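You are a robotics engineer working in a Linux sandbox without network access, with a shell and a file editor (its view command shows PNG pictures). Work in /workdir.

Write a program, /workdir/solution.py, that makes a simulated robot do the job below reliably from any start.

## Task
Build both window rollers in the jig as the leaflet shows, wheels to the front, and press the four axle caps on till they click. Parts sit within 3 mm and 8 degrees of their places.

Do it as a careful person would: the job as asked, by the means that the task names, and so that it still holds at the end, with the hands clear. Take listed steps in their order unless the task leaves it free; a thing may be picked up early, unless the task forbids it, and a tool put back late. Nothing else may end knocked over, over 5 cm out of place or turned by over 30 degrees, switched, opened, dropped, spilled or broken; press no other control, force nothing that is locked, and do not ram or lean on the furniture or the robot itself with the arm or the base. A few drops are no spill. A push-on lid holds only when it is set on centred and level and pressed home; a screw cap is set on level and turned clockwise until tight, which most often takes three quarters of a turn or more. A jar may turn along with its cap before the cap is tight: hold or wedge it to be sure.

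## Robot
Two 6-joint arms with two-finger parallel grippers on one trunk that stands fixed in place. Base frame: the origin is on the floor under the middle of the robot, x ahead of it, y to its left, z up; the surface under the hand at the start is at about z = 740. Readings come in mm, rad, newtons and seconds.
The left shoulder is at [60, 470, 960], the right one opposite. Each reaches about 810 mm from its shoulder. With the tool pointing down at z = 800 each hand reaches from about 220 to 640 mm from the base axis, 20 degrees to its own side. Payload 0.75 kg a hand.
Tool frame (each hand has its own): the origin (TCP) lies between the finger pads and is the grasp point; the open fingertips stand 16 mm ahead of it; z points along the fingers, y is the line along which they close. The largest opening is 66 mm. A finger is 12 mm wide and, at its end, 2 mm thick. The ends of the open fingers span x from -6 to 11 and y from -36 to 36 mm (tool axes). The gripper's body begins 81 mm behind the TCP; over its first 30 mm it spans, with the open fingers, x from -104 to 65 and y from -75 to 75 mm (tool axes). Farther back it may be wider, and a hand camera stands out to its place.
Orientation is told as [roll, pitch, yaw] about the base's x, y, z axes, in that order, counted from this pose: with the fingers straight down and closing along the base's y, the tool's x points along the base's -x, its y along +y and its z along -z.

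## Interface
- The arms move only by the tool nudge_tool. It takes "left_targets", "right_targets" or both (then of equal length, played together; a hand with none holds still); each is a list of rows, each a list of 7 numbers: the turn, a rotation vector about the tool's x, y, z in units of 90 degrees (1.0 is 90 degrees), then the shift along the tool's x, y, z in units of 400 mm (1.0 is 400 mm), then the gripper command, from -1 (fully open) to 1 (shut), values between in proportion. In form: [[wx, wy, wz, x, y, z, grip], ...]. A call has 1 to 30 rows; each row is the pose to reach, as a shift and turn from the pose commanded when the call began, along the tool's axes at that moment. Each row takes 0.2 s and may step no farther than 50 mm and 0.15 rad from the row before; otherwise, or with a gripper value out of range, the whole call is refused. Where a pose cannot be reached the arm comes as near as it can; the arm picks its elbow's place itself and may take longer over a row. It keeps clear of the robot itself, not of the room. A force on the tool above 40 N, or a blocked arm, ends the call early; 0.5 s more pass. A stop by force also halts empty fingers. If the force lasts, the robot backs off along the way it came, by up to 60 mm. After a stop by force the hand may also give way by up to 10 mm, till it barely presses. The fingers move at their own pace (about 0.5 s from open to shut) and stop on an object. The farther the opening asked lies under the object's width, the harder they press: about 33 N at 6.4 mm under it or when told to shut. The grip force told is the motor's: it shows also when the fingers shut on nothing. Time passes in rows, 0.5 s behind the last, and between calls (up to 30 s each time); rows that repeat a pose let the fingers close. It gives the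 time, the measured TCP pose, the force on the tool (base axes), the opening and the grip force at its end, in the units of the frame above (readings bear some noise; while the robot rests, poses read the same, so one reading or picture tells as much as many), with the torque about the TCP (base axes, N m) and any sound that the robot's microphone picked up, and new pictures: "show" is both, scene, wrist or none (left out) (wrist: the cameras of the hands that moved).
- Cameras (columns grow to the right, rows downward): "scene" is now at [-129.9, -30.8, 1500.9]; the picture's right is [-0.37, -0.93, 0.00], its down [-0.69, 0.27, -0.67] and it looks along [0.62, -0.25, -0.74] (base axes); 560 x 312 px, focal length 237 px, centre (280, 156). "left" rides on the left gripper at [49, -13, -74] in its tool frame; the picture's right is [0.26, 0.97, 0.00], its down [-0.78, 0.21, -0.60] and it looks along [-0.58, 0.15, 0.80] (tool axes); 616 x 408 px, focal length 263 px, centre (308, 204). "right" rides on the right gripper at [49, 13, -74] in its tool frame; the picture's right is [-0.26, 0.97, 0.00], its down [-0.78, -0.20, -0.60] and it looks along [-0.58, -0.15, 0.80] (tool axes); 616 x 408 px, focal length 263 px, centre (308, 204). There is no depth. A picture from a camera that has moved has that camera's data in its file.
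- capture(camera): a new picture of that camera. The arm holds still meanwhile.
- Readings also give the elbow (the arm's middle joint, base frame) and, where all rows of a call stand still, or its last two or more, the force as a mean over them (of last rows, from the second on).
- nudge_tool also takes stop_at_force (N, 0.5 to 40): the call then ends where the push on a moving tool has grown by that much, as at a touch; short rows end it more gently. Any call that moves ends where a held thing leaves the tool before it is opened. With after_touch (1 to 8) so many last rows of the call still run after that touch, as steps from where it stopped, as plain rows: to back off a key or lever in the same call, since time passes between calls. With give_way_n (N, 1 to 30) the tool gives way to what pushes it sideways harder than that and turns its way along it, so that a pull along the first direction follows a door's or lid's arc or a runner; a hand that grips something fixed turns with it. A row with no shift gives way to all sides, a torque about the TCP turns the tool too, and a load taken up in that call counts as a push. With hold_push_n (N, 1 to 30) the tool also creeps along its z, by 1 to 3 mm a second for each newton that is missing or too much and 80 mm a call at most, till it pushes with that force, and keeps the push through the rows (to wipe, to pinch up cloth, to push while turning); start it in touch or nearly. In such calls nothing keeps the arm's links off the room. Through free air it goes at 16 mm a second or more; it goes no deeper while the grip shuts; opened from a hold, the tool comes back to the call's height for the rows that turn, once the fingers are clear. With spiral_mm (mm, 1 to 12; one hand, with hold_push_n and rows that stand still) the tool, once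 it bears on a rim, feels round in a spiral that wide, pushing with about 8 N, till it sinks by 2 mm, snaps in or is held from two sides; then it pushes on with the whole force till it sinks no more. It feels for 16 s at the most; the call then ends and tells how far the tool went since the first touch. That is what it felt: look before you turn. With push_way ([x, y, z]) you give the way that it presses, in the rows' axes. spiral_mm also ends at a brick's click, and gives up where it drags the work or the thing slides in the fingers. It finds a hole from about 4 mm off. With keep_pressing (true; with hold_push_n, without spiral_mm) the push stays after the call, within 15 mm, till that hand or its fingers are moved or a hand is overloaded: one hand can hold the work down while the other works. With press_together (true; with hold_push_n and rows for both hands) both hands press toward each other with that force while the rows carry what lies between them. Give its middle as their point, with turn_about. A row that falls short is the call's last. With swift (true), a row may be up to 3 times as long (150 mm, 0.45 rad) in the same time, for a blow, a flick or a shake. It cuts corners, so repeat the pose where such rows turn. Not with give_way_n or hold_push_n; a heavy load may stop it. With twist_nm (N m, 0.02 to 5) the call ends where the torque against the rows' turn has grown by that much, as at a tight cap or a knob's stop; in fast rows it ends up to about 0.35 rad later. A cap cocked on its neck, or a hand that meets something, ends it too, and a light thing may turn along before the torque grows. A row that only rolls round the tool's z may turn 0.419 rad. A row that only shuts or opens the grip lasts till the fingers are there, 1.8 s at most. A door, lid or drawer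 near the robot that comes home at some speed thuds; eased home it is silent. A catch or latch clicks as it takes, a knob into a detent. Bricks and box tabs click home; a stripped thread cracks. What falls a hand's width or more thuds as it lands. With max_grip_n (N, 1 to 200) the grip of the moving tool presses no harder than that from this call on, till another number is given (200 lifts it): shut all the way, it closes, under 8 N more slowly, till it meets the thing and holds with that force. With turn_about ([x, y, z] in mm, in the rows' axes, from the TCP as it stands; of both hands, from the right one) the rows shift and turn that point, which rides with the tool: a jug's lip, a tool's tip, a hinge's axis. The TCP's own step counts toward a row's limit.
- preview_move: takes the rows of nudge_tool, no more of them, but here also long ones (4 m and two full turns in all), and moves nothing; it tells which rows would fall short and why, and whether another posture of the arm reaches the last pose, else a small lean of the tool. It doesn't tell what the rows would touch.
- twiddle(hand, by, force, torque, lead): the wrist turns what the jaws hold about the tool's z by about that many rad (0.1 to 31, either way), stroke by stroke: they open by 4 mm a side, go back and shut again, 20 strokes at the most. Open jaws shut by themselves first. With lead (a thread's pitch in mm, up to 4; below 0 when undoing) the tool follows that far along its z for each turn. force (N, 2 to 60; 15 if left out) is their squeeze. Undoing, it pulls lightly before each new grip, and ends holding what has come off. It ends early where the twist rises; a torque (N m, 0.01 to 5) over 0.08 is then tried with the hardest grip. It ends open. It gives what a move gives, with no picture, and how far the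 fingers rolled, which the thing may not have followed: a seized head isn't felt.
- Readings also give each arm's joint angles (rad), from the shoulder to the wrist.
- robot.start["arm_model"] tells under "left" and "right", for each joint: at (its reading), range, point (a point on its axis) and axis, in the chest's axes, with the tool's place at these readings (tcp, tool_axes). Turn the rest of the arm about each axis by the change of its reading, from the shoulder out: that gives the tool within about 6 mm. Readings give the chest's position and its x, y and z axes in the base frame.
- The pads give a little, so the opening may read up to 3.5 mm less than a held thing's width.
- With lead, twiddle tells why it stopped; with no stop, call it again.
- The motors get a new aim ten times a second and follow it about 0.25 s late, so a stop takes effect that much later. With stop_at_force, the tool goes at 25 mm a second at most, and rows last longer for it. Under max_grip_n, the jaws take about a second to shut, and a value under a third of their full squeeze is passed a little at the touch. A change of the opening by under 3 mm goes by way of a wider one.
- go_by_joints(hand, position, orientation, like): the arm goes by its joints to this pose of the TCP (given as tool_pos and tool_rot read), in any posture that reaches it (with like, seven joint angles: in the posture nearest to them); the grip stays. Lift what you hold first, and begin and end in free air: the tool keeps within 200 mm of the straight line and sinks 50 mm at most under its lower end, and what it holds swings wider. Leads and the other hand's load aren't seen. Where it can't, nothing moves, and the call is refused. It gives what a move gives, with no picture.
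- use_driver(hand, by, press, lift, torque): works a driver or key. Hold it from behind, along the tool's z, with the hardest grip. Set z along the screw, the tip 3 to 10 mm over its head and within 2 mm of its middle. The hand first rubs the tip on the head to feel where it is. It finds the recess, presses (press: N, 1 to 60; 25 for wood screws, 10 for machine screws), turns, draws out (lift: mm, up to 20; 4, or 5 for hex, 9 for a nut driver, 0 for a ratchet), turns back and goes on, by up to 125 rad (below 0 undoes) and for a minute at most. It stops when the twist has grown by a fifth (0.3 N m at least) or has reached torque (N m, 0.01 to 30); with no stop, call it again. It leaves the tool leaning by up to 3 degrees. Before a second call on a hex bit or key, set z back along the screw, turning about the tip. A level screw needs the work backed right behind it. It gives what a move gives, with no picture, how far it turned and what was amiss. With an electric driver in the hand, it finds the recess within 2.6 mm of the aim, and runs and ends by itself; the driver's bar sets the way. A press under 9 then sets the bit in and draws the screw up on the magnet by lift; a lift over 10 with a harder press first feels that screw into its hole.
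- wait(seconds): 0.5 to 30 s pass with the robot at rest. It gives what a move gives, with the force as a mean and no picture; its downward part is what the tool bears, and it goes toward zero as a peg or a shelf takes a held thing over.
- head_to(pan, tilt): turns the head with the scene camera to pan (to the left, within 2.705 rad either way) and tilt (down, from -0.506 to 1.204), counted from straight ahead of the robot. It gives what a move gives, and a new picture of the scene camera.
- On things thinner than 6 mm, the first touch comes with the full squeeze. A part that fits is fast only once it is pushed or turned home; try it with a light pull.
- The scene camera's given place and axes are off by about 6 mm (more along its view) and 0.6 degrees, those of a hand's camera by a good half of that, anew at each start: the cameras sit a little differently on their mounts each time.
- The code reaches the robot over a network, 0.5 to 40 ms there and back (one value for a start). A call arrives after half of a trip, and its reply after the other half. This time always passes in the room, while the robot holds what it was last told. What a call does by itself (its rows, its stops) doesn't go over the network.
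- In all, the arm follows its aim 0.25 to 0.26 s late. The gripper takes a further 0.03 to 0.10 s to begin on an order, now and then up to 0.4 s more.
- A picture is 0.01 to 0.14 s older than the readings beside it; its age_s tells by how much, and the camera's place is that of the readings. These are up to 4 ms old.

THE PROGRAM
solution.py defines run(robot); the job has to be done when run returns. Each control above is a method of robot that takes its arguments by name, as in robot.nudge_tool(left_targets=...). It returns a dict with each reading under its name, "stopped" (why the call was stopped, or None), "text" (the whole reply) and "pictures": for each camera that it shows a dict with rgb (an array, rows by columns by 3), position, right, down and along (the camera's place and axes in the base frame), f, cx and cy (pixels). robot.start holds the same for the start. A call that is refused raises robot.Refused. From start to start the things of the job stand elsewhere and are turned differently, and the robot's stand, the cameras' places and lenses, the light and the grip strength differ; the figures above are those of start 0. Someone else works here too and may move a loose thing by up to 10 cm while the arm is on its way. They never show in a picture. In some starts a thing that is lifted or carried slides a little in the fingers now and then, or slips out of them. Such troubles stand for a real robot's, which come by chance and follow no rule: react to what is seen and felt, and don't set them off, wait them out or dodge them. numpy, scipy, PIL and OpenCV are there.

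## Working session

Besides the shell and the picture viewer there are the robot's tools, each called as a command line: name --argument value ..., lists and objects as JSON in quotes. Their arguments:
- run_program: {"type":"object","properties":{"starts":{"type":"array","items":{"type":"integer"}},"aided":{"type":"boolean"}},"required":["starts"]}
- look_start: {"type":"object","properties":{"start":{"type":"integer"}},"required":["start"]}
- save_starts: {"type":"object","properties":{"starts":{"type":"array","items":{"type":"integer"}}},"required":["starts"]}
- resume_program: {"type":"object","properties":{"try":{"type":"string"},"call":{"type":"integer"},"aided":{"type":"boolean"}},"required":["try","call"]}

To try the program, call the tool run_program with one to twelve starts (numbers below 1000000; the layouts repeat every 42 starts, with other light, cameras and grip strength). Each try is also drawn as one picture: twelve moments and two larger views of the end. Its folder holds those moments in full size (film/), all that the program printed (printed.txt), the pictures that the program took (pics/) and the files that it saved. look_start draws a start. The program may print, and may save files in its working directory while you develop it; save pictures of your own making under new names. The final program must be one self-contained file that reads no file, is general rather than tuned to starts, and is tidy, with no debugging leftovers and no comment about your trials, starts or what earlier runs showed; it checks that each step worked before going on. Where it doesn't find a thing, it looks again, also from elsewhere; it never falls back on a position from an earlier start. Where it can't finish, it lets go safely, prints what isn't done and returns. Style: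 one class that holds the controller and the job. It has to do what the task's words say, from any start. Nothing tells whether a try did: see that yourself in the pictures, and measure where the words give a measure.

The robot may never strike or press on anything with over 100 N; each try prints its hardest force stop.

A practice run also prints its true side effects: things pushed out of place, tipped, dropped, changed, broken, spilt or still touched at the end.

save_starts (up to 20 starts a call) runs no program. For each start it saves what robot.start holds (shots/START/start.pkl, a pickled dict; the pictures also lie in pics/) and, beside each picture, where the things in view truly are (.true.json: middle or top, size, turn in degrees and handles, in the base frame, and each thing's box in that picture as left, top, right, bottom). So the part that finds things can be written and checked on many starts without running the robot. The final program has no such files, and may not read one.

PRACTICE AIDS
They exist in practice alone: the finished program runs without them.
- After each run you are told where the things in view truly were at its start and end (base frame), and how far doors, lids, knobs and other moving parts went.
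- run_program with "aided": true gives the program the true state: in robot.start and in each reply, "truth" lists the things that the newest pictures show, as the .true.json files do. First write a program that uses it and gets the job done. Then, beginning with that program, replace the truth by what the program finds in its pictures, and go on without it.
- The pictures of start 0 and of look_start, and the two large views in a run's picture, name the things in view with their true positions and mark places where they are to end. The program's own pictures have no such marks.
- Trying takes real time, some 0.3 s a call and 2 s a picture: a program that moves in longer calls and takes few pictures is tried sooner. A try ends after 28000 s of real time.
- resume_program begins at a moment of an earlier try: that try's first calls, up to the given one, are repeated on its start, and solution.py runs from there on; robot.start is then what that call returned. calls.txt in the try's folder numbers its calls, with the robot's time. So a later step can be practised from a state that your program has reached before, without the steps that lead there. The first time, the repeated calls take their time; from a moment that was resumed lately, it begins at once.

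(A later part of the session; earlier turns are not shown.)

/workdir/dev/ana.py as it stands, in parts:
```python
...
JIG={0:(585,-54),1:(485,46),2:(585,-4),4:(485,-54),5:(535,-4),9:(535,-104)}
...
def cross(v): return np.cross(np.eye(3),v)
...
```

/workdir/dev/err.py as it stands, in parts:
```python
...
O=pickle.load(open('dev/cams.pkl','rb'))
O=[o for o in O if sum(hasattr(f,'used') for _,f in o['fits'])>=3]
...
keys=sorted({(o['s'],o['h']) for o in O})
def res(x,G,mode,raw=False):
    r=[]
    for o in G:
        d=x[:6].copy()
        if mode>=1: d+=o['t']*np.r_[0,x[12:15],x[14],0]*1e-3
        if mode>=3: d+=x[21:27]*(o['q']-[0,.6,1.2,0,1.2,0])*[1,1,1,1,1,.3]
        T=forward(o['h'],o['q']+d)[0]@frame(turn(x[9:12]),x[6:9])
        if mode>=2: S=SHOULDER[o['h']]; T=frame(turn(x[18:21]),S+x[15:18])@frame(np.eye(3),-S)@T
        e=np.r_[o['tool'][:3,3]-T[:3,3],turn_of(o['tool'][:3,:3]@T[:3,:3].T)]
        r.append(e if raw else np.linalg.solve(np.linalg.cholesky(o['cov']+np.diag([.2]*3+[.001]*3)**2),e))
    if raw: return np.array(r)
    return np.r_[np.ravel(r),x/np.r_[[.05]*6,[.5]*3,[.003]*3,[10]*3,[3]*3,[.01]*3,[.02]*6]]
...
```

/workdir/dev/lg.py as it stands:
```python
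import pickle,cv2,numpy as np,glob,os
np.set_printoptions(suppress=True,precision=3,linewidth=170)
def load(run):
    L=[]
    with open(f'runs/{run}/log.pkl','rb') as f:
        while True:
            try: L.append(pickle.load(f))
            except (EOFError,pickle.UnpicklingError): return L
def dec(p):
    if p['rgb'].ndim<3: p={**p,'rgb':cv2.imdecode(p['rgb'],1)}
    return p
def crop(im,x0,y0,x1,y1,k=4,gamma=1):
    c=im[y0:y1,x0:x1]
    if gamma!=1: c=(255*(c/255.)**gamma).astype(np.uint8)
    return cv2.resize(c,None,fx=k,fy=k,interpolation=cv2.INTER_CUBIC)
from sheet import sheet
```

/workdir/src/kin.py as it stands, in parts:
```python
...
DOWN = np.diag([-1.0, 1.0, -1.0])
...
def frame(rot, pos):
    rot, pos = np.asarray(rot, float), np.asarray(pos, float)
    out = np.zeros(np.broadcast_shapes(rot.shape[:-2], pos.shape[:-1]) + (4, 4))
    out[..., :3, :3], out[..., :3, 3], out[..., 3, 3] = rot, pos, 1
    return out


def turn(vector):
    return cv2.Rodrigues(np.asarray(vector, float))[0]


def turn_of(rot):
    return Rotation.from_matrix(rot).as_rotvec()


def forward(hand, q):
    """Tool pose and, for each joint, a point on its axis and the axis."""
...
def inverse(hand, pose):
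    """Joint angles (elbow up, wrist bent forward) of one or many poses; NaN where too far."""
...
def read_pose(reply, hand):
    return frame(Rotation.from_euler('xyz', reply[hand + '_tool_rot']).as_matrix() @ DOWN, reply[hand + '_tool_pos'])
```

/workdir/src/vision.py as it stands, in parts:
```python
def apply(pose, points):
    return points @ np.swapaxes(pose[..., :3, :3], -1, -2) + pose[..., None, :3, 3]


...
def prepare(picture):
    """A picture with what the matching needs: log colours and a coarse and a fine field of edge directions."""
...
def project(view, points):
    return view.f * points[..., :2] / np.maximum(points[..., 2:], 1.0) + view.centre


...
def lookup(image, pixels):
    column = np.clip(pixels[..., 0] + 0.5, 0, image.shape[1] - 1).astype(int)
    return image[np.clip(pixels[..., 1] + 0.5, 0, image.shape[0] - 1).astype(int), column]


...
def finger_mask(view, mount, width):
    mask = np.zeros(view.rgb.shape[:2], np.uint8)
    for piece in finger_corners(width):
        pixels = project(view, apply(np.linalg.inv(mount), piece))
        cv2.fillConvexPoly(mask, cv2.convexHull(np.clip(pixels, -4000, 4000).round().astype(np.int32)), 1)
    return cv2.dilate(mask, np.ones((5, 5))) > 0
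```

```bash
cd /workdir && python3 - <<'E'
s=open('dev/err.py').read()
s=s[:s.index('def res(')]+'''
for i,o in enumerate(O): o['dq']=o['q']-O[i-1]['q']
def res(x,G,raw=False):
    r=[]
    for o in G:
        d=x[:6].copy(); d[3]+=x[9]*np.tanh(o['t'][3]/.02); d[4]+=x[10]*np.tanh(o['t'][4]/.02)
        T,pp,ax=forward(o['h'],o['q']+d); J=np.vstack([np.cross(ax,T[:3,3]-pp).T,ax.T]); T[:3,3]+=x[6:9]
        e=np.r_[o['tool'][:3,3]-T[:3,3],turn_of(o['tool'][:3,:3]@T[:3,:3].T)]
        r.append((e,np.linalg.solve(J,e)) if raw else np.linalg.solve(np.linalg.cholesky(o['cov']+np.diag([.2]*3+[.001]*3)**2),e))
    if raw: return np.array(r)
    return np.r_[np.ravel(r),x/np.r_[[.05]*6,[6]*3,.02,.02]]
R=[]
for k in keys:
    G=[o for o in O if (o['s'],o['h'])==k]; f=least_squares(res,np.zeros(11),args=(G,),x_scale='jac',loss='soft_l1',max_nfev=15); r=res(f.x,G,True); R.append(r)
    print(k,len(G),np.degrees(f.x[:6]).round(1),f.x[6:9].round(1),(f.x[9:]*1000).round(1),'rms',(r[:,0].std(0)*[1,1,1,57,57,57]).round(1),(1000*r[:,1].std(0)).round(1))
    if k in((2,'right'),(0,'left')):
        for o,e in zip(G,r): print('   ',o['t'][1:5].round(2),np.sign(o['dq']),(1000*e[1]).round())
print((np.vstack(R)[:,0].std(0)*[1,1,1,57,57,57]).round(2))
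'''
open('dev/err2.py','w').write(s)
E
timeout 550 python3 dev/err2.py
```

```text
(0, 'left') 14 [ 0.4 -0.1  0.4 -1.6 -0.4 -0.9] [1.8 1.2 2.3] [ 1.3 -0. ] rms [1.5 1.  1.4 0.3 0.7 0.1] [ 5.6 10.3 18.8  9.2 17.4 11.3]
    [ 9.26  3.63 -0.1   0.04] [-1.  1. -1.  1.  1.  1.] [  6.   8. -15. -12.   9.   8.]
    [ 8.15  3.28  0.05 -0.04] [-1. -1.  1. -1. -1. -1.] [ -2.  11. -22.   1.  16.  -9.]
    [8.16 3.57 0.09 0.22] [ 1. -1.  1. -1. -1. -1.] [  2.  10. -16.  -2.  15.  -1.]
    [ 8.03  3.44  0.   -0.03] [ 1. -1. -1.  1.  1.  1.] [ -4.  -0.  12.  10. -16.  -7.]
    [ 8.07  3.61 -0.17  0.25] [-1. -1.  1.  1. -1.  1.] [ 2. -1.  0. -6.  0.  5.]
    [6.87 3.54 0.31 0.11] [ 1. -1.  1. -1.  1. -1.] [ -6.  -0.  -2.   9.  -3. -10.]
    [ 7.42  3.1  -0.06 -0.18] [ 1.  1. -1.  1.  1.  1.] [ -1.  12. -28.   1.  33.   2.]
    [ 8.36  3.02 -0.24 -0.35] [-1.  1. -1.  1.  1.  1.] [-11.   3.   3.  15.  -3. -20.]
    [7.52 3.24 0.14 0.  ] [ 1. -1.  1. -1. -1. -1.] [-4.  4. -4.  8.  1. -8.]
    [ 7.39  3.11 -0.34 -0.2 ] [-1. -1. -1.  1.  1.  1.] [ -2.  21. -35.  -1.  30.  16.]
    [ 7.94  3.36 -0.02 -0.09] [ 1.  1. -1. -1.  1. -1.] [-17. -25.  44.  24. -38. -27.]
    [ 8.58  3.79 -0.04  0.19] [-1.  1. -1.  1. -1.  1.] [ 2. -6.  9. -2. -5.  1.]
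    [ 7.66  3.47 -0.1   0.36] [-1. -1.  1.  1. -1. -1.] [ 0. -2. -7. -8. 14. 11.]
    [ 7.58  3.03  0.14 -0.15] [ 1.  1. -1. -1.  1. -1.] [-2.  4. -9.  3.  8. -7.]
(0, 'right') 16 [-0.4 -0.7  0.1  2.6  3.7  2.5] [13.7 -5.1 -3.5] [ 0.8 -1.3] rms [1.6 1.  1.6 0.4 0.6 0.1] [ 5.3 12.1 19.7  9.3 17.   6.9]
(1, 'left') 16 [-0.6 -0.1  0.1  1.7 -1.5  2.7] [-3.7 -0.4 -0.2] [ 0.3 -0.1] rms [0.7 0.5 0.5 0.1 0.2 0.1] [ 2.3  7.7 15.2  4.4 10.3  5.8]
(1, 'right') 14 [-0.2  0.2 -0.3  1.   0.1  3. ] [ 0.5 -2.2  1.8] [ 0.1 -0.6] rms [1.  0.9 0.6 0.3 0.3 0.1] [ 3.7  7.1 12.7  4.8 10.5  5.1]
(2, 'left') 16 [ 0.8 -0.4  0.  -3.3 -1.2 -1.3] [-2.7  3.8 -0.6] [0.4 0.2] rms [1.2 2.3 1.  0.5 0.3 0.2] [10.3  5.5  9.6  9.9  8.5 17.7]
(2, 'right') 16 [ 0.1 -0.1  0.4 -0.7  0.3 -3.6] [2.7 0.8 0.6] [-0.4 -0.9] rms [0.9 0.9 2.1 0.6 0.4 0.1] [ 2.3  7.7 21.7 21.4 20.  25.3]
    [ 7.88  3.45 -0.22  0.2 ] [ 1. -1.  1.  1. -1.  1.] [-2.  1. -8. -9. 13. 14.]
    [ 7.24  3.11 -0.05 -0.04] [ 1. -1.  1. -1.  1. -1.] [-1. -0. -0.  3. -0. -1.]
    [7.17 3.41 0.11 0.23] [ 1. -1.  1. -1. -1. -1.] [  4.  -5.  11. -13. -10.  15.]
    [ 8.76  3.53 -0.11 -0.08] [-1.  1. -1.  1.  1.  1.] [ -3.  11. -22.   4.  14.  -0.]
    [ 7.91  3.51 -0.3   0.13] [-1. -1.  1.  1. -1.  1.] [  3.  12. -69. -88.  69. 103.]
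    [ 8.83  3.82 -0.07  0.22] [ 1.  1. -1. -1.  1.  1.] [ -5. -21.  36.   9. -25.  -8.]
    [ 8.44  3.38  0.01 -0.12] [ 1.  1.  1. -1.  1. -1.] [ 1.  1. -2. -0.  3.  2.]
    [7.38 3.43 0.17 0.13] [-1. -1.  1. -1. -1. -1.] [  3.  -2.  11.  -8. -13.  10.]
    [6.58 3.28 0.18 0.2 ] [ 1. -1.  1. -1. -1. -1.] [  3.  -2.   5. -12.  -1.  12.]
    [8.32 3.65 0.3  0.15] [ 1.  1. -1. -1.  1.  1.] [-2. -3.  8.  2. -7.  1.]
    [8.01 3.33 0.2  0.11] [-1.  1.  1.  1. -1. -1.] [ 1. -1. -1. -5.  2.  2.]
    [ 8.15  2.99  0.34 -0.28] [ 1.  1. -1. -1.  1.  1.] [ 2.  3. -2. -2.  3.  3.]
    [ 7.91  3.52  0.23 -0.05] [-1. -1. -1.  1. -1. -1.] [  1.   7. -12.  -1.   9.  -2.]
    [ 8.38  3.17 -0.26 -0.23] [-1.  1. -1.  1.  1.  1.] [  0. -10.  20.  -2. -17.  -9.]
    [ 9.06  3.34 -0.02 -0.26] [ 1.  1. -1. -1.  1. -1.] [ 1. -2.  4. -3. -3. -1.]
    [ 8.73  3.36  0.12 -0.23] [-1. -1.  1. -1. -1. -1.] [ 2.  4. -9. -1.  6.  1.]
(4, 'left') 15 [-1.4  0.2  0.2  4.5 -1.   1. ] [-1.8 -2.5  0.7] [1.8 1.2] rms [1.  0.5 0.7 0.2 0.3 0.1] [ 3.7  7.9 15.4  6.5  9.7  8.3]
(4, 'right') 16 [ 1.   0.1  0.  -1.6 -2.1  1.9] [-4.1 -1.8  0.9] [1.7 0.2] rms [0.9 0.9 0.8 0.1 0.4 0.2] [ 4.3  7.3 13.   7.8  9.1  8.6]
(5, 'left') 16 [ 0.4 -0.3  0.3 -1.5  1.8 -2.1] [8.  1.4 0.1] [-0.1  0.2] rms [1.5 0.5 0.8 0.1 0.4 0.1] [ 4.2  8.3 15.   4.1 13.2  8. ]
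(5, 'right') 16 [ 1.   0.5 -0.9 -2.8  1.2  2.8] [1.1 2.1 0. ] [0.7 0.2] rms [0.6 2.  1.2 0.5 0.4 0.2] [ 5.6 11.7 20.6  6.4 17.8  8.2]
(9, 'left') 15 [ 1.1  0.2 -0.2 -3.1 -2.1  0.6] [-8.9  1.8  2.3] [ 0.  -0.1] rms [0.7 0.8 0.6 0.3 0.3 0.1] [ 2.5  9.3 17.4  6.1 13.   7.6]
(9, 'right') 16 [-0.7  0.   0.   2.3 -2.3  0.5] [-7.6 -2.9  1.3] [1.7 0.1] rms [0.5 0.6 0.6 0.2 0.2 0.1] [1.9 4.1 8.3 5.  6.4 5. ]
[1.11 1.17 1.13 0.35 0.42 0.13]
```

```bash
cd /workdir && cat > dev/col.py <<'E'
from ana import *
O=pickle.load(open('dev/cams.pkl','rb'))
PR=dict(wheel=[(11*np.cos(a),11*np.sin(a),9.3) for a in np.arange(8)*.785],cap=[(3*np.cos(a),3*np.sin(a),12) for a in np.arange(4)*1.57],spacer=[(x,y,9.8) for x in(-8,0,8) for y in(-6,6)],
 plate=[(x,y,2.3) for x in(-48,-40,-22,22,40,48) for y in(-10,0,10)],housing=[(x,y,4.1) for x in(-42,-20,20,42) for y in(-8,0)]+[(x,y,14.6) for x in(-52,52) for y in(-8,0,8)],jig=[(x,y,16.5) for x in(-34,0,34) for y in(-40,0,40)])
S={k:[] for k in PR}; S['wood']=[]; ims=[]
for n,o in enumerate(O):
    rgb=dec(o['pic'])['rgb']; v=prepare(dec(o['pic'])); v.mask=finger_mask(v,np.linalg.inv(o['tool'])@o['K'],66)
    lg=cv2.GaussianBlur(np.log(rgb.astype(np.float32)+8),(0,0),.8); F=np.dstack([lg.mean(2),lg[...,0]-lg[...,1],lg[...,1]-lg[...,2]])
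    jx,jy=JIG[o['s']]; g=np.mgrid[-220:80:6,-270:300:6].reshape(2,-1).T; g=g[(np.abs(g)>[70,90]).any(1)]; P=apply(np.linalg.inv(o['K']),np.c_[g+[jx,jy],np.full(len(g),740)]); u=project(v,P); ok=(P[:,2]>20)&(u>0).all(1)&(u<v.size-1).all(1)&~lookup(v.mask,u)
    W=lookup(F,u[ok]); w0=np.median(W,0); S['wood']+=list((W-w0)[::20])
    if n%16==0: print(o['s'],o['h'],w0)
    for k,f in o['fits']:
        if hasattr(f,'used'):
            u=project(v,apply(f.pose,np.array(PR[k]))); ok=(u>0).all(1)&(u<v.size-1).all(1)&~lookup(v.mask,u)
            if ok.mean()>.7: S[k].append(np.median(lookup(F,u[ok]),0)-w0)
for k in S: print(k,len(S[k])); print(np.percentile(S[k],[1,5,25,50,75,95,99],axis=0).T.round(2))
E
timeout 500 python3 dev/col.py; cat > dev/v1.py <<'E'
from ana import *
X=[]
def torques(h,q):
    T,pp,ax=forward(h,q); c=[(pp[1]+pp[2])/2,(pp[2]+pp[3])/2,pp[3]+.45*(T[:3,3]-pp[3])]; m=[.8,.75,.85]; t=np.zeros(6)
    for j in (1,2,3,4):
        for k in range({1:0,2:1}.get(j,2),3): t[j]+=np.cross((c[k]-pp[j])/1000,[0,0,-9.81*m[k]])@ax[j]
    return t
for s in JIG:
    L=load(f'009_start{s}'); cmd={}; prev=L[0][2]
    for n,k,o in L[1:]:
        if n=='go_by_joints': cmd[k['hand']]=frame(Rotation.from_euler('xyz',k['orientation']).as_matrix()@DOWN,k['position'])
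        else:
            h='left' if 'left_targets' in k else 'right'; rows=np.array(k[h+'_targets']); r=rows[-1]; cmd[h]=cmd[h]@frame(turn(r[:3]*np.pi/2),r[3:6]*400)
            q=inverse(h,read_pose(o,h)); dq=q-inverse(h,read_pose(prev,h))
            if np.abs(dq[:5]).max()/len(rows)<.05: X.append(np.r_[dq,1000*(q-inverse(h,cmd[h])),torques(h,q)])
        prev=o
X=np.array(X); X=X[np.isfinite(X).all(1)]
for j in range(6):
    for sg in (1,-1):
        m=X[:,j]*sg>.03; A=np.c_[np.ones(m.sum()),X[m,12+j]]; y=X[m,6+j]; w=np.ones(len(y))
        for i in range(10): c=np.linalg.lstsq(A*w[:,None],y*w,rcond=None)[0]; w=1/np.sqrt(1+((y-A@c)/3)**2)
        print(j,sg,m.sum(),c,(1.5*np.median(np.abs(y-A@c))).round(1),X[m,12+j].min().round(1),X[m,12+j].max().round(1))
E
timeout 100 python3 dev/v1.py
```

```text
0 left [4.873 0.276 0.361]
0 right [4.795 0.205 0.31 ]
1 left [4.856 0.218 0.357]
1 right [4.686 0.229 0.378]
2 left [4.461 0.283 0.373]
2 right [4.45  0.285 0.385]
4 left [4.943 0.238 0.317]
4 right [5.03  0.221 0.329]
5 left [4.882 0.227 0.332]
5 right [4.795 0.248 0.367]
9 left [5.1   0.194 0.276]
9 right [4.974 0.238 0.351]
wheel 317
[[ 0.33  0.36  0.4   0.45  0.51  0.64  0.68]
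 [-0.24 -0.24 -0.16 -0.14 -0.13 -0.12 -0.11]
 [-0.31 -0.27 -0.21 -0.2  -0.17 -0.15 -0.14]]
cap 280
[[-1.1  -1.04 -0.88 -0.74 -0.41  0.19  0.54]
 [-0.18 -0.16 -0.14 -0.12 -0.11 -0.07 -0.04]
 [-0.32 -0.31 -0.28 -0.26 -0.23 -0.19 -0.17]]
spacer 137
[[-0.65 -0.56 -0.42 -0.33 -0.23 -0.05  0.1 ]
 [ 0.28  0.41  0.71  0.79  0.85  0.93  0.96]
 [-0.24 -0.21 -0.16 -0.12 -0.09 -0.05  0.  ]]
plate 105
[[-0.68 -0.52 -0.34 -0.1   0.04  0.41  0.59]
 [-0.2  -0.16 -0.02 -0.    0.02  0.04  0.05]
 [-0.28  0.08  0.32  0.35  0.39  0.43  0.44]]
housing 133
[[-0.63 -0.53 -0.39 -0.21  0.05  0.25  0.32]
 [-0.17 -0.16 -0.14 -0.14 -0.13 -0.11 -0.07]
 [-0.28 -0.27 -0.26 -0.24 -0.23 -0.21 -0.18]]
jig 50
[[-0.46 -0.44 -0.3  -0.22 -0.13 -0.03 -0.  ]
 [ 0.02  0.04  0.08  0.1   0.12  0.13  0.13]
 [-0.1  -0.03  0.07  0.09  0.12  0.13  0.14]]
wood 16613
[[-0.85 -0.49 -0.12  0.    0.1   0.29  0.5 ]
 [-0.18 -0.13 -0.01 -0.    0.01  0.04  0.19]
 [-0.28 -0.23 -0.03 -0.    0.03  0.1   0.42]]
0 1 138 [-1.902  0.   ] 1.9 0.0 0.0
0 -1 152 [1.914 0.   ] 1.3 0.0 0.0
1 1 182 [-0.649  0.853] 2.4 4.5 9.6
1 -1 144 [2.769 4.262] 3.0 3.1 9.3
2 1 157 [0.441 0.147] 4.5 2.9 3.9
2 -1 193 [-2.811  5.044] 3.9 3.0 4.0
3 1 210 [-2.705  9.077] 2.4 -0.4 0.3
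3 -1 211 [2.67  9.113] 2.6 -0.3 0.4
4 1 146 [-3.425  7.051] 4.2 -0.4 0.3
4 -1 170 [ 4.13  -2.653] 4.4 -0.2 0.4
5 1 229 [-4.251  0.   ] 3.5 0.0 0.0
5 -1 228 [4.218 0.   ] 3.1 0.0 0.0
```

```bash
cd /workdir; ls; ls src dev runs; cat src/kin.py src/shapes.py
```

```text
dev
pics
runs
shots
solution.py
src
start0
view
dev:
all.pkl
ana.py
ba.py
base0.py
base1.py
c0.pkl
cams.pkl
col.py
collect.py
collect2.py
err.py
err2.py
fing.py
kin.py
lay.py
lay2.py
lg.py
logw.py
mount.pkl
ortho.py
shape0.py
sheet.py
t1.py
t2.py
t3.py
t4.py
t5.py
t6.py
t7.py
t8.py
t9.py
v1.py
zoom.py

runs:
002_start1
005_start0
006_start6
007_start0
008_start0
009_start0
009_start1
009_start2
009_start4
009_start5
009_start9
010_start0
010_start2

src:
kin.py
shapes.py
vision.py
from types import SimpleNamespace

import numpy as np
import cv2
from scipy.spatial.transform import Rotation

TABLE = 740.0
HANDS = ('left', 'right')
SHOULDER = {'left': np.array([60.0, 470.0, 960.0]), 'right': np.array([60.0, -470.0, 960.0])}
SENSE = {'left': np.array([-1, 1, 1, -1, 1, -1]), 'right': np.ones(6)}
UPPER, BEND, FORE, HAND = np.hypot(59.55, 300.0), np.arctan2(59.55, 300.0), 300.0, 199.75
DOWN = np.diag([-1.0, 1.0, -1.0])


def about(axis, angle):
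    angle = np.asarray(angle, float)
    i, j = (axis + 1) % 3, (axis + 2) % 3
    rot = np.zeros(angle.shape + (3, 3))
    rot[..., axis, axis] = 1
    rot[..., i, i] = rot[..., j, j] = np.cos(angle)
    rot[..., j, i] = np.sin(angle)
    rot[..., i, j] = -np.sin(angle)
    return rot


def frame(rot, pos):
    rot, pos = np.asarray(rot, float), np.asarray(pos, float)
    out = np.zeros(np.broadcast_shapes(rot.shape[:-2], pos.shape[:-1]) + (4, 4))
    out[..., :3, :3], out[..., :3, 3], out[..., 3, 3] = rot, pos, 1
    return out


def turn(vector):
    return cv2.Rodrigues(np.asarray(vector, float))[0]


def turn_of(rot):
    return Rotation.from_matrix(rot).as_rotvec()


def forward(hand, q):
    """Tool pose and, for each joint, a point on its axis and the axis."""
    yaw = about(2, q[0])
    arm = yaw @ about(1, q[1] + q[2])
    rolled = arm @ about(2, q[3])
    rot = rolled @ about(1, q[4]) @ about(2, q[5])
    elbow = SHOULDER[hand] + UPPER * (yaw @ about(1, q[1] + BEND))[:, 2]
    wrist = elbow + FORE * arm[:, 2]
    points = np.array([SHOULDER[hand], SHOULDER[hand], elbow, wrist, wrist, wrist])
    axes = np.array([yaw[:, 2], yaw[:, 1], yaw[:, 1], arm[:, 2], rolled[:, 1], rot[:, 2]])
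    return frame(rot, wrist + HAND * rot[:, 2]), points, axes


def inverse(hand, pose):
    """Joint angles (elbow up, wrist bent forward) of one or many poses; NaN where too far."""
    wrist = pose[..., :3, 3] - HAND * pose[..., :3, 2] - SHOULDER[hand]
    cosine = ((wrist ** 2).sum(-1) - UPPER ** 2 - FORE ** 2) / (2 * UPPER * FORE)
    fold = np.arccos(np.where(np.abs(cosine) <= 1, cosine, np.nan))
    yaw = np.arctan2(wrist[..., 1], wrist[..., 0])
    pitch = (np.arctan2(np.hypot(wrist[..., 0], wrist[..., 1]), wrist[..., 2])
             - np.arctan2(FORE * np.sin(fold), UPPER + FORE * np.cos(fold)))
    rest = np.swapaxes(about(2, yaw) @ about(1, pitch + fold), -1, -2) @ pose[..., :3, :3]
    return np.stack([yaw, pitch - BEND, fold + BEND, np.arctan2(rest[..., 1, 2], rest[..., 0, 2]),
                     np.arccos(np.clip(rest[..., 2, 2], -1, 1)),
                     np.arctan2(rest[..., 2, 1], -rest[..., 2, 0])], -1)


def leaning(azimuth, lean):
    """Tool axes with the fingers leaning toward the azimuth and the camera on their upper side."""
    return about(2, azimuth) @ about(1, -np.asarray(lean)) @ np.diag([1.0, -1.0, -1.0])


def read_pose(reply, hand):
    return frame(Rotation.from_euler('xyz', reply[hand + '_tool_rot']).as_matrix() @ DOWN, reply[hand + '_tool_pos'])


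def new_shape():
    return SimpleNamespace(boxes=[], posts=[], lines=[], rings=[], tubes=[])


def add_box(shape, x, y, z, edges='tbv'):
    """A box with those of its top, bottom and vertical edges that show in pictures."""
    x, y = sorted(x), sorted(y)
    shape.boxes.append(list(zip(x, y, z)))
    corners = [(x[0], y[0]), (x[1], y[0]), (x[1], y[1]), (x[0], y[1])]
    for a, b in zip(corners, corners[1:] + corners[:1]):
        ends = {'t': ((*a, z[1]), (*b, z[1])), 'b': ((*a, z[0]), (*b, z[0])), 'v': ((*a, z[0]), (*a, z[1]))}
        shape.lines += [ends[edge] for edge in edges]


def add_post(shape, x, y, radius, z, edges='tv'):
    shape.posts.append((x, y, radius, *z))
    shape.rings += [(x, y, radius, z[edge == 't']) for edge in edges if edge in 'tb']
    if 'v' in edges:
        shape.tubes.append((x, y, radius, *z))


def jig_shape(D):
    shape, top = new_shape(), D['jh']
    add_box(shape, (-D['jx'], D['jx']), (-D['jy'], D['jy']), (0, top), 'tv')
    for row in (-D['row'], D['row']):
        for side in (-1, 1):
            shape.rings.append((np.sign(row) * D['sx'], side * D['sy'], D['sr'], top + D['sh']))
            add_box(shape, (row + side * D['rt'], row + side * D['ro']), (-D['rl'], D['rl']), (top, top + D['rh']), 't')
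            add_box(shape, (row - D['el'], row + D['el']), (side * D['et'], side * D['eo']), (top, top + D['eh']), 't')
            shape.lines += [((row + side * x, -D['rl'], top), (row + side * x, D['rl'], top)) for x in (D['ri'], D['ro'])]
            shape.lines += [((row - D['el'], side * y, top), (row + D['el'], side * y, top)) for y in (D['ei'], D['eo'])]
    return shape


def housing_shape(D):
    shape, end, floor, top = new_shape(), D['he'], D['hf'], D['hh']
    L, W = D['hl'], D['hb']
    add_box(shape, (-end, end), (-W, W), (0, floor), '')
    add_box(shape, (-end, end), (D['hw'], W), (0, top), 't')
    shape.lines += [((-L, y, 0), (L, y, 0)) for y in (-W, W)]
    shape.lines += [((-end, y, floor), (end, y, floor)) for y in (-W, D['hw'])]
    for side in (-1, 1):
        add_box(shape, (side * end, side * L), (-W, W), (0, D['hh2']), 'tv')
        shape.lines += [((side * x, -W, z), (side * x, W, z)) for x, z in ((L, 0), (end, floor))]
        add_post(shape, side * D['ax'], D['ay'], D['ar'], (floor, D['ah']))
        add_post(shape, side * D['px'], D['py'], D['pr'], (floor, D['ph']))
    return shape


def plate_shape(D):
    shape = new_shape()
    add_box(shape, (-D['pl'], D['pl']), (-D['pb'], D['pb']), (0, D['pt']), 't')
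    add_box(shape, (-D['tl'], D['tl']), (D['ty'] - D['tw'], D['ty'] + D['tw']), (D['pt'], D['th']))
    shape.rings += [(x, D['oy'], D['or'], D['pt']) for x in (-D['ox'], D['ox'])]
    return shape


def spacer_shape(D):
    shape = new_shape()
    add_box(shape, (-D['kx'], D['kx']), (-D['ky'], D['ky']), (0, D['kh']))
    shape.rings += [(x, 0, D['kr'], D['kh']) for x in (-D['kp'], D['kp'])]
    return shape


def wheel_shape(D):
    shape = new_shape()
    add_post(shape, 0, 0, D['wr'], (0, D['wh']), 'tb')
    shape.rings += [(0, 0, radius, D['wh']) for radius in (D['wb'], D['wi'])]
    return shape


def cap_shape(D):
    shape = new_shape()
    add_post(shape, 0, 0, D['cr'], (0, D['cs']), 'tbv')
    add_post(shape, 0, 0, D['ct'], (D['cs'], D['ch']), 't')
    return shape


def finger_shape(width):
    """The edges by which both fingers stand out in their own camera, in tool axes."""
    shape = new_shape()
    for side in (-1, 1):
        tip = np.array([[8.42, 2.0, 16.2], [-1.33, 0, 16.2], [8.42, 0, 16.2]]) + [0, width / 2, 0]
        lines = [(tip[0], tip[0] + [6.97, 14.55, -34]), (tip[1], tip[1] + [-14.83, 4.03, -42]), (tip[1], tip[2])]
        shape.lines += list(np.array(lines) * [1, side, 1])
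    return sampled(shape)


def sampled(shape, counts=None):
    """Adds points along the shape's edges, a millimetre apart, with their directions."""
    points, tangents = [], []
    for k, (a, b) in enumerate(np.array(shape.lines, float)):
        length = np.linalg.norm(b - a)
        count = counts[k] if counts else max(1, int(length))
        points.append(a + np.outer((np.arange(count) + 0.5) / count, b - a))
        tangents.append(np.tile((b - a) / length, (count, 1)))
    for k, (x, y, radius, z) in enumerate(shape.rings, len(shape.lines)):
        angle = np.linspace(0, 2 * np.pi, counts[k] if counts else int(2 * np.pi * radius), endpoint=False)
        points.append(np.c_[x + radius * np.cos(angle), y + radius * np.sin(angle), 0 * angle + z])
        tangents.append(np.c_[-np.sin(angle), np.cos(angle), 0 * angle])
    shape.counts = [len(p) for p in points]
    shape.strands = np.repeat(np.arange(len(points)), shape.counts)
    shape.points, shape.tangents = np.vstack(points), np.vstack(tangents)
    shape.boxes = np.array(shape.boxes, float).reshape(-1, 2, 3)
    shape.radius = np.hypot(*shape.points[:, :2].T).max()
    shape.height = shape.points[:, 2].max()
    return shape


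DIM = dict(jh=16.5, jx=66.3, jy=83.7, sx=57.9, sy=75.8, sr=3.6, sh=0.6, row=34, ri=15.6, rt=16.75, ro=21.4, rh=3.6, rl=50,
           ei=56.8, et=57.7, eo=64.2, eh=7.4, el=15, hl=56, hb=15, he=48.3, hf=4.1, hw=10.5, hh=14.6, hh2=14.6, ax=31, ay=-7, ar=2.75, ah=25.5,
           px=6.5, py=-3.2, pr=1.7, ph=12.5, pl=56, pb=15, pt=2.3, tl=12, ty=4, tw=1.55, th=17.8, ox=31, oy=-7, kx=12.3, ky=10.4, kh=9.8, kp=6.5, kr=2.25,
           wr=14.8, wh=9.3, wb=6.7, wi=3.2, cr=6.95, cs=10, ct=5.05, ch=12)
DIM['or'] = 3.5
MAKERS = dict(jig=jig_shape, housing=housing_shape, wheel=wheel_shape, spacer=spacer_shape, plate=plate_shape, cap=cap_shape)
SHAPES = {kind: sampled(make(DIM)) for kind, make in MAKERS.items()}
```

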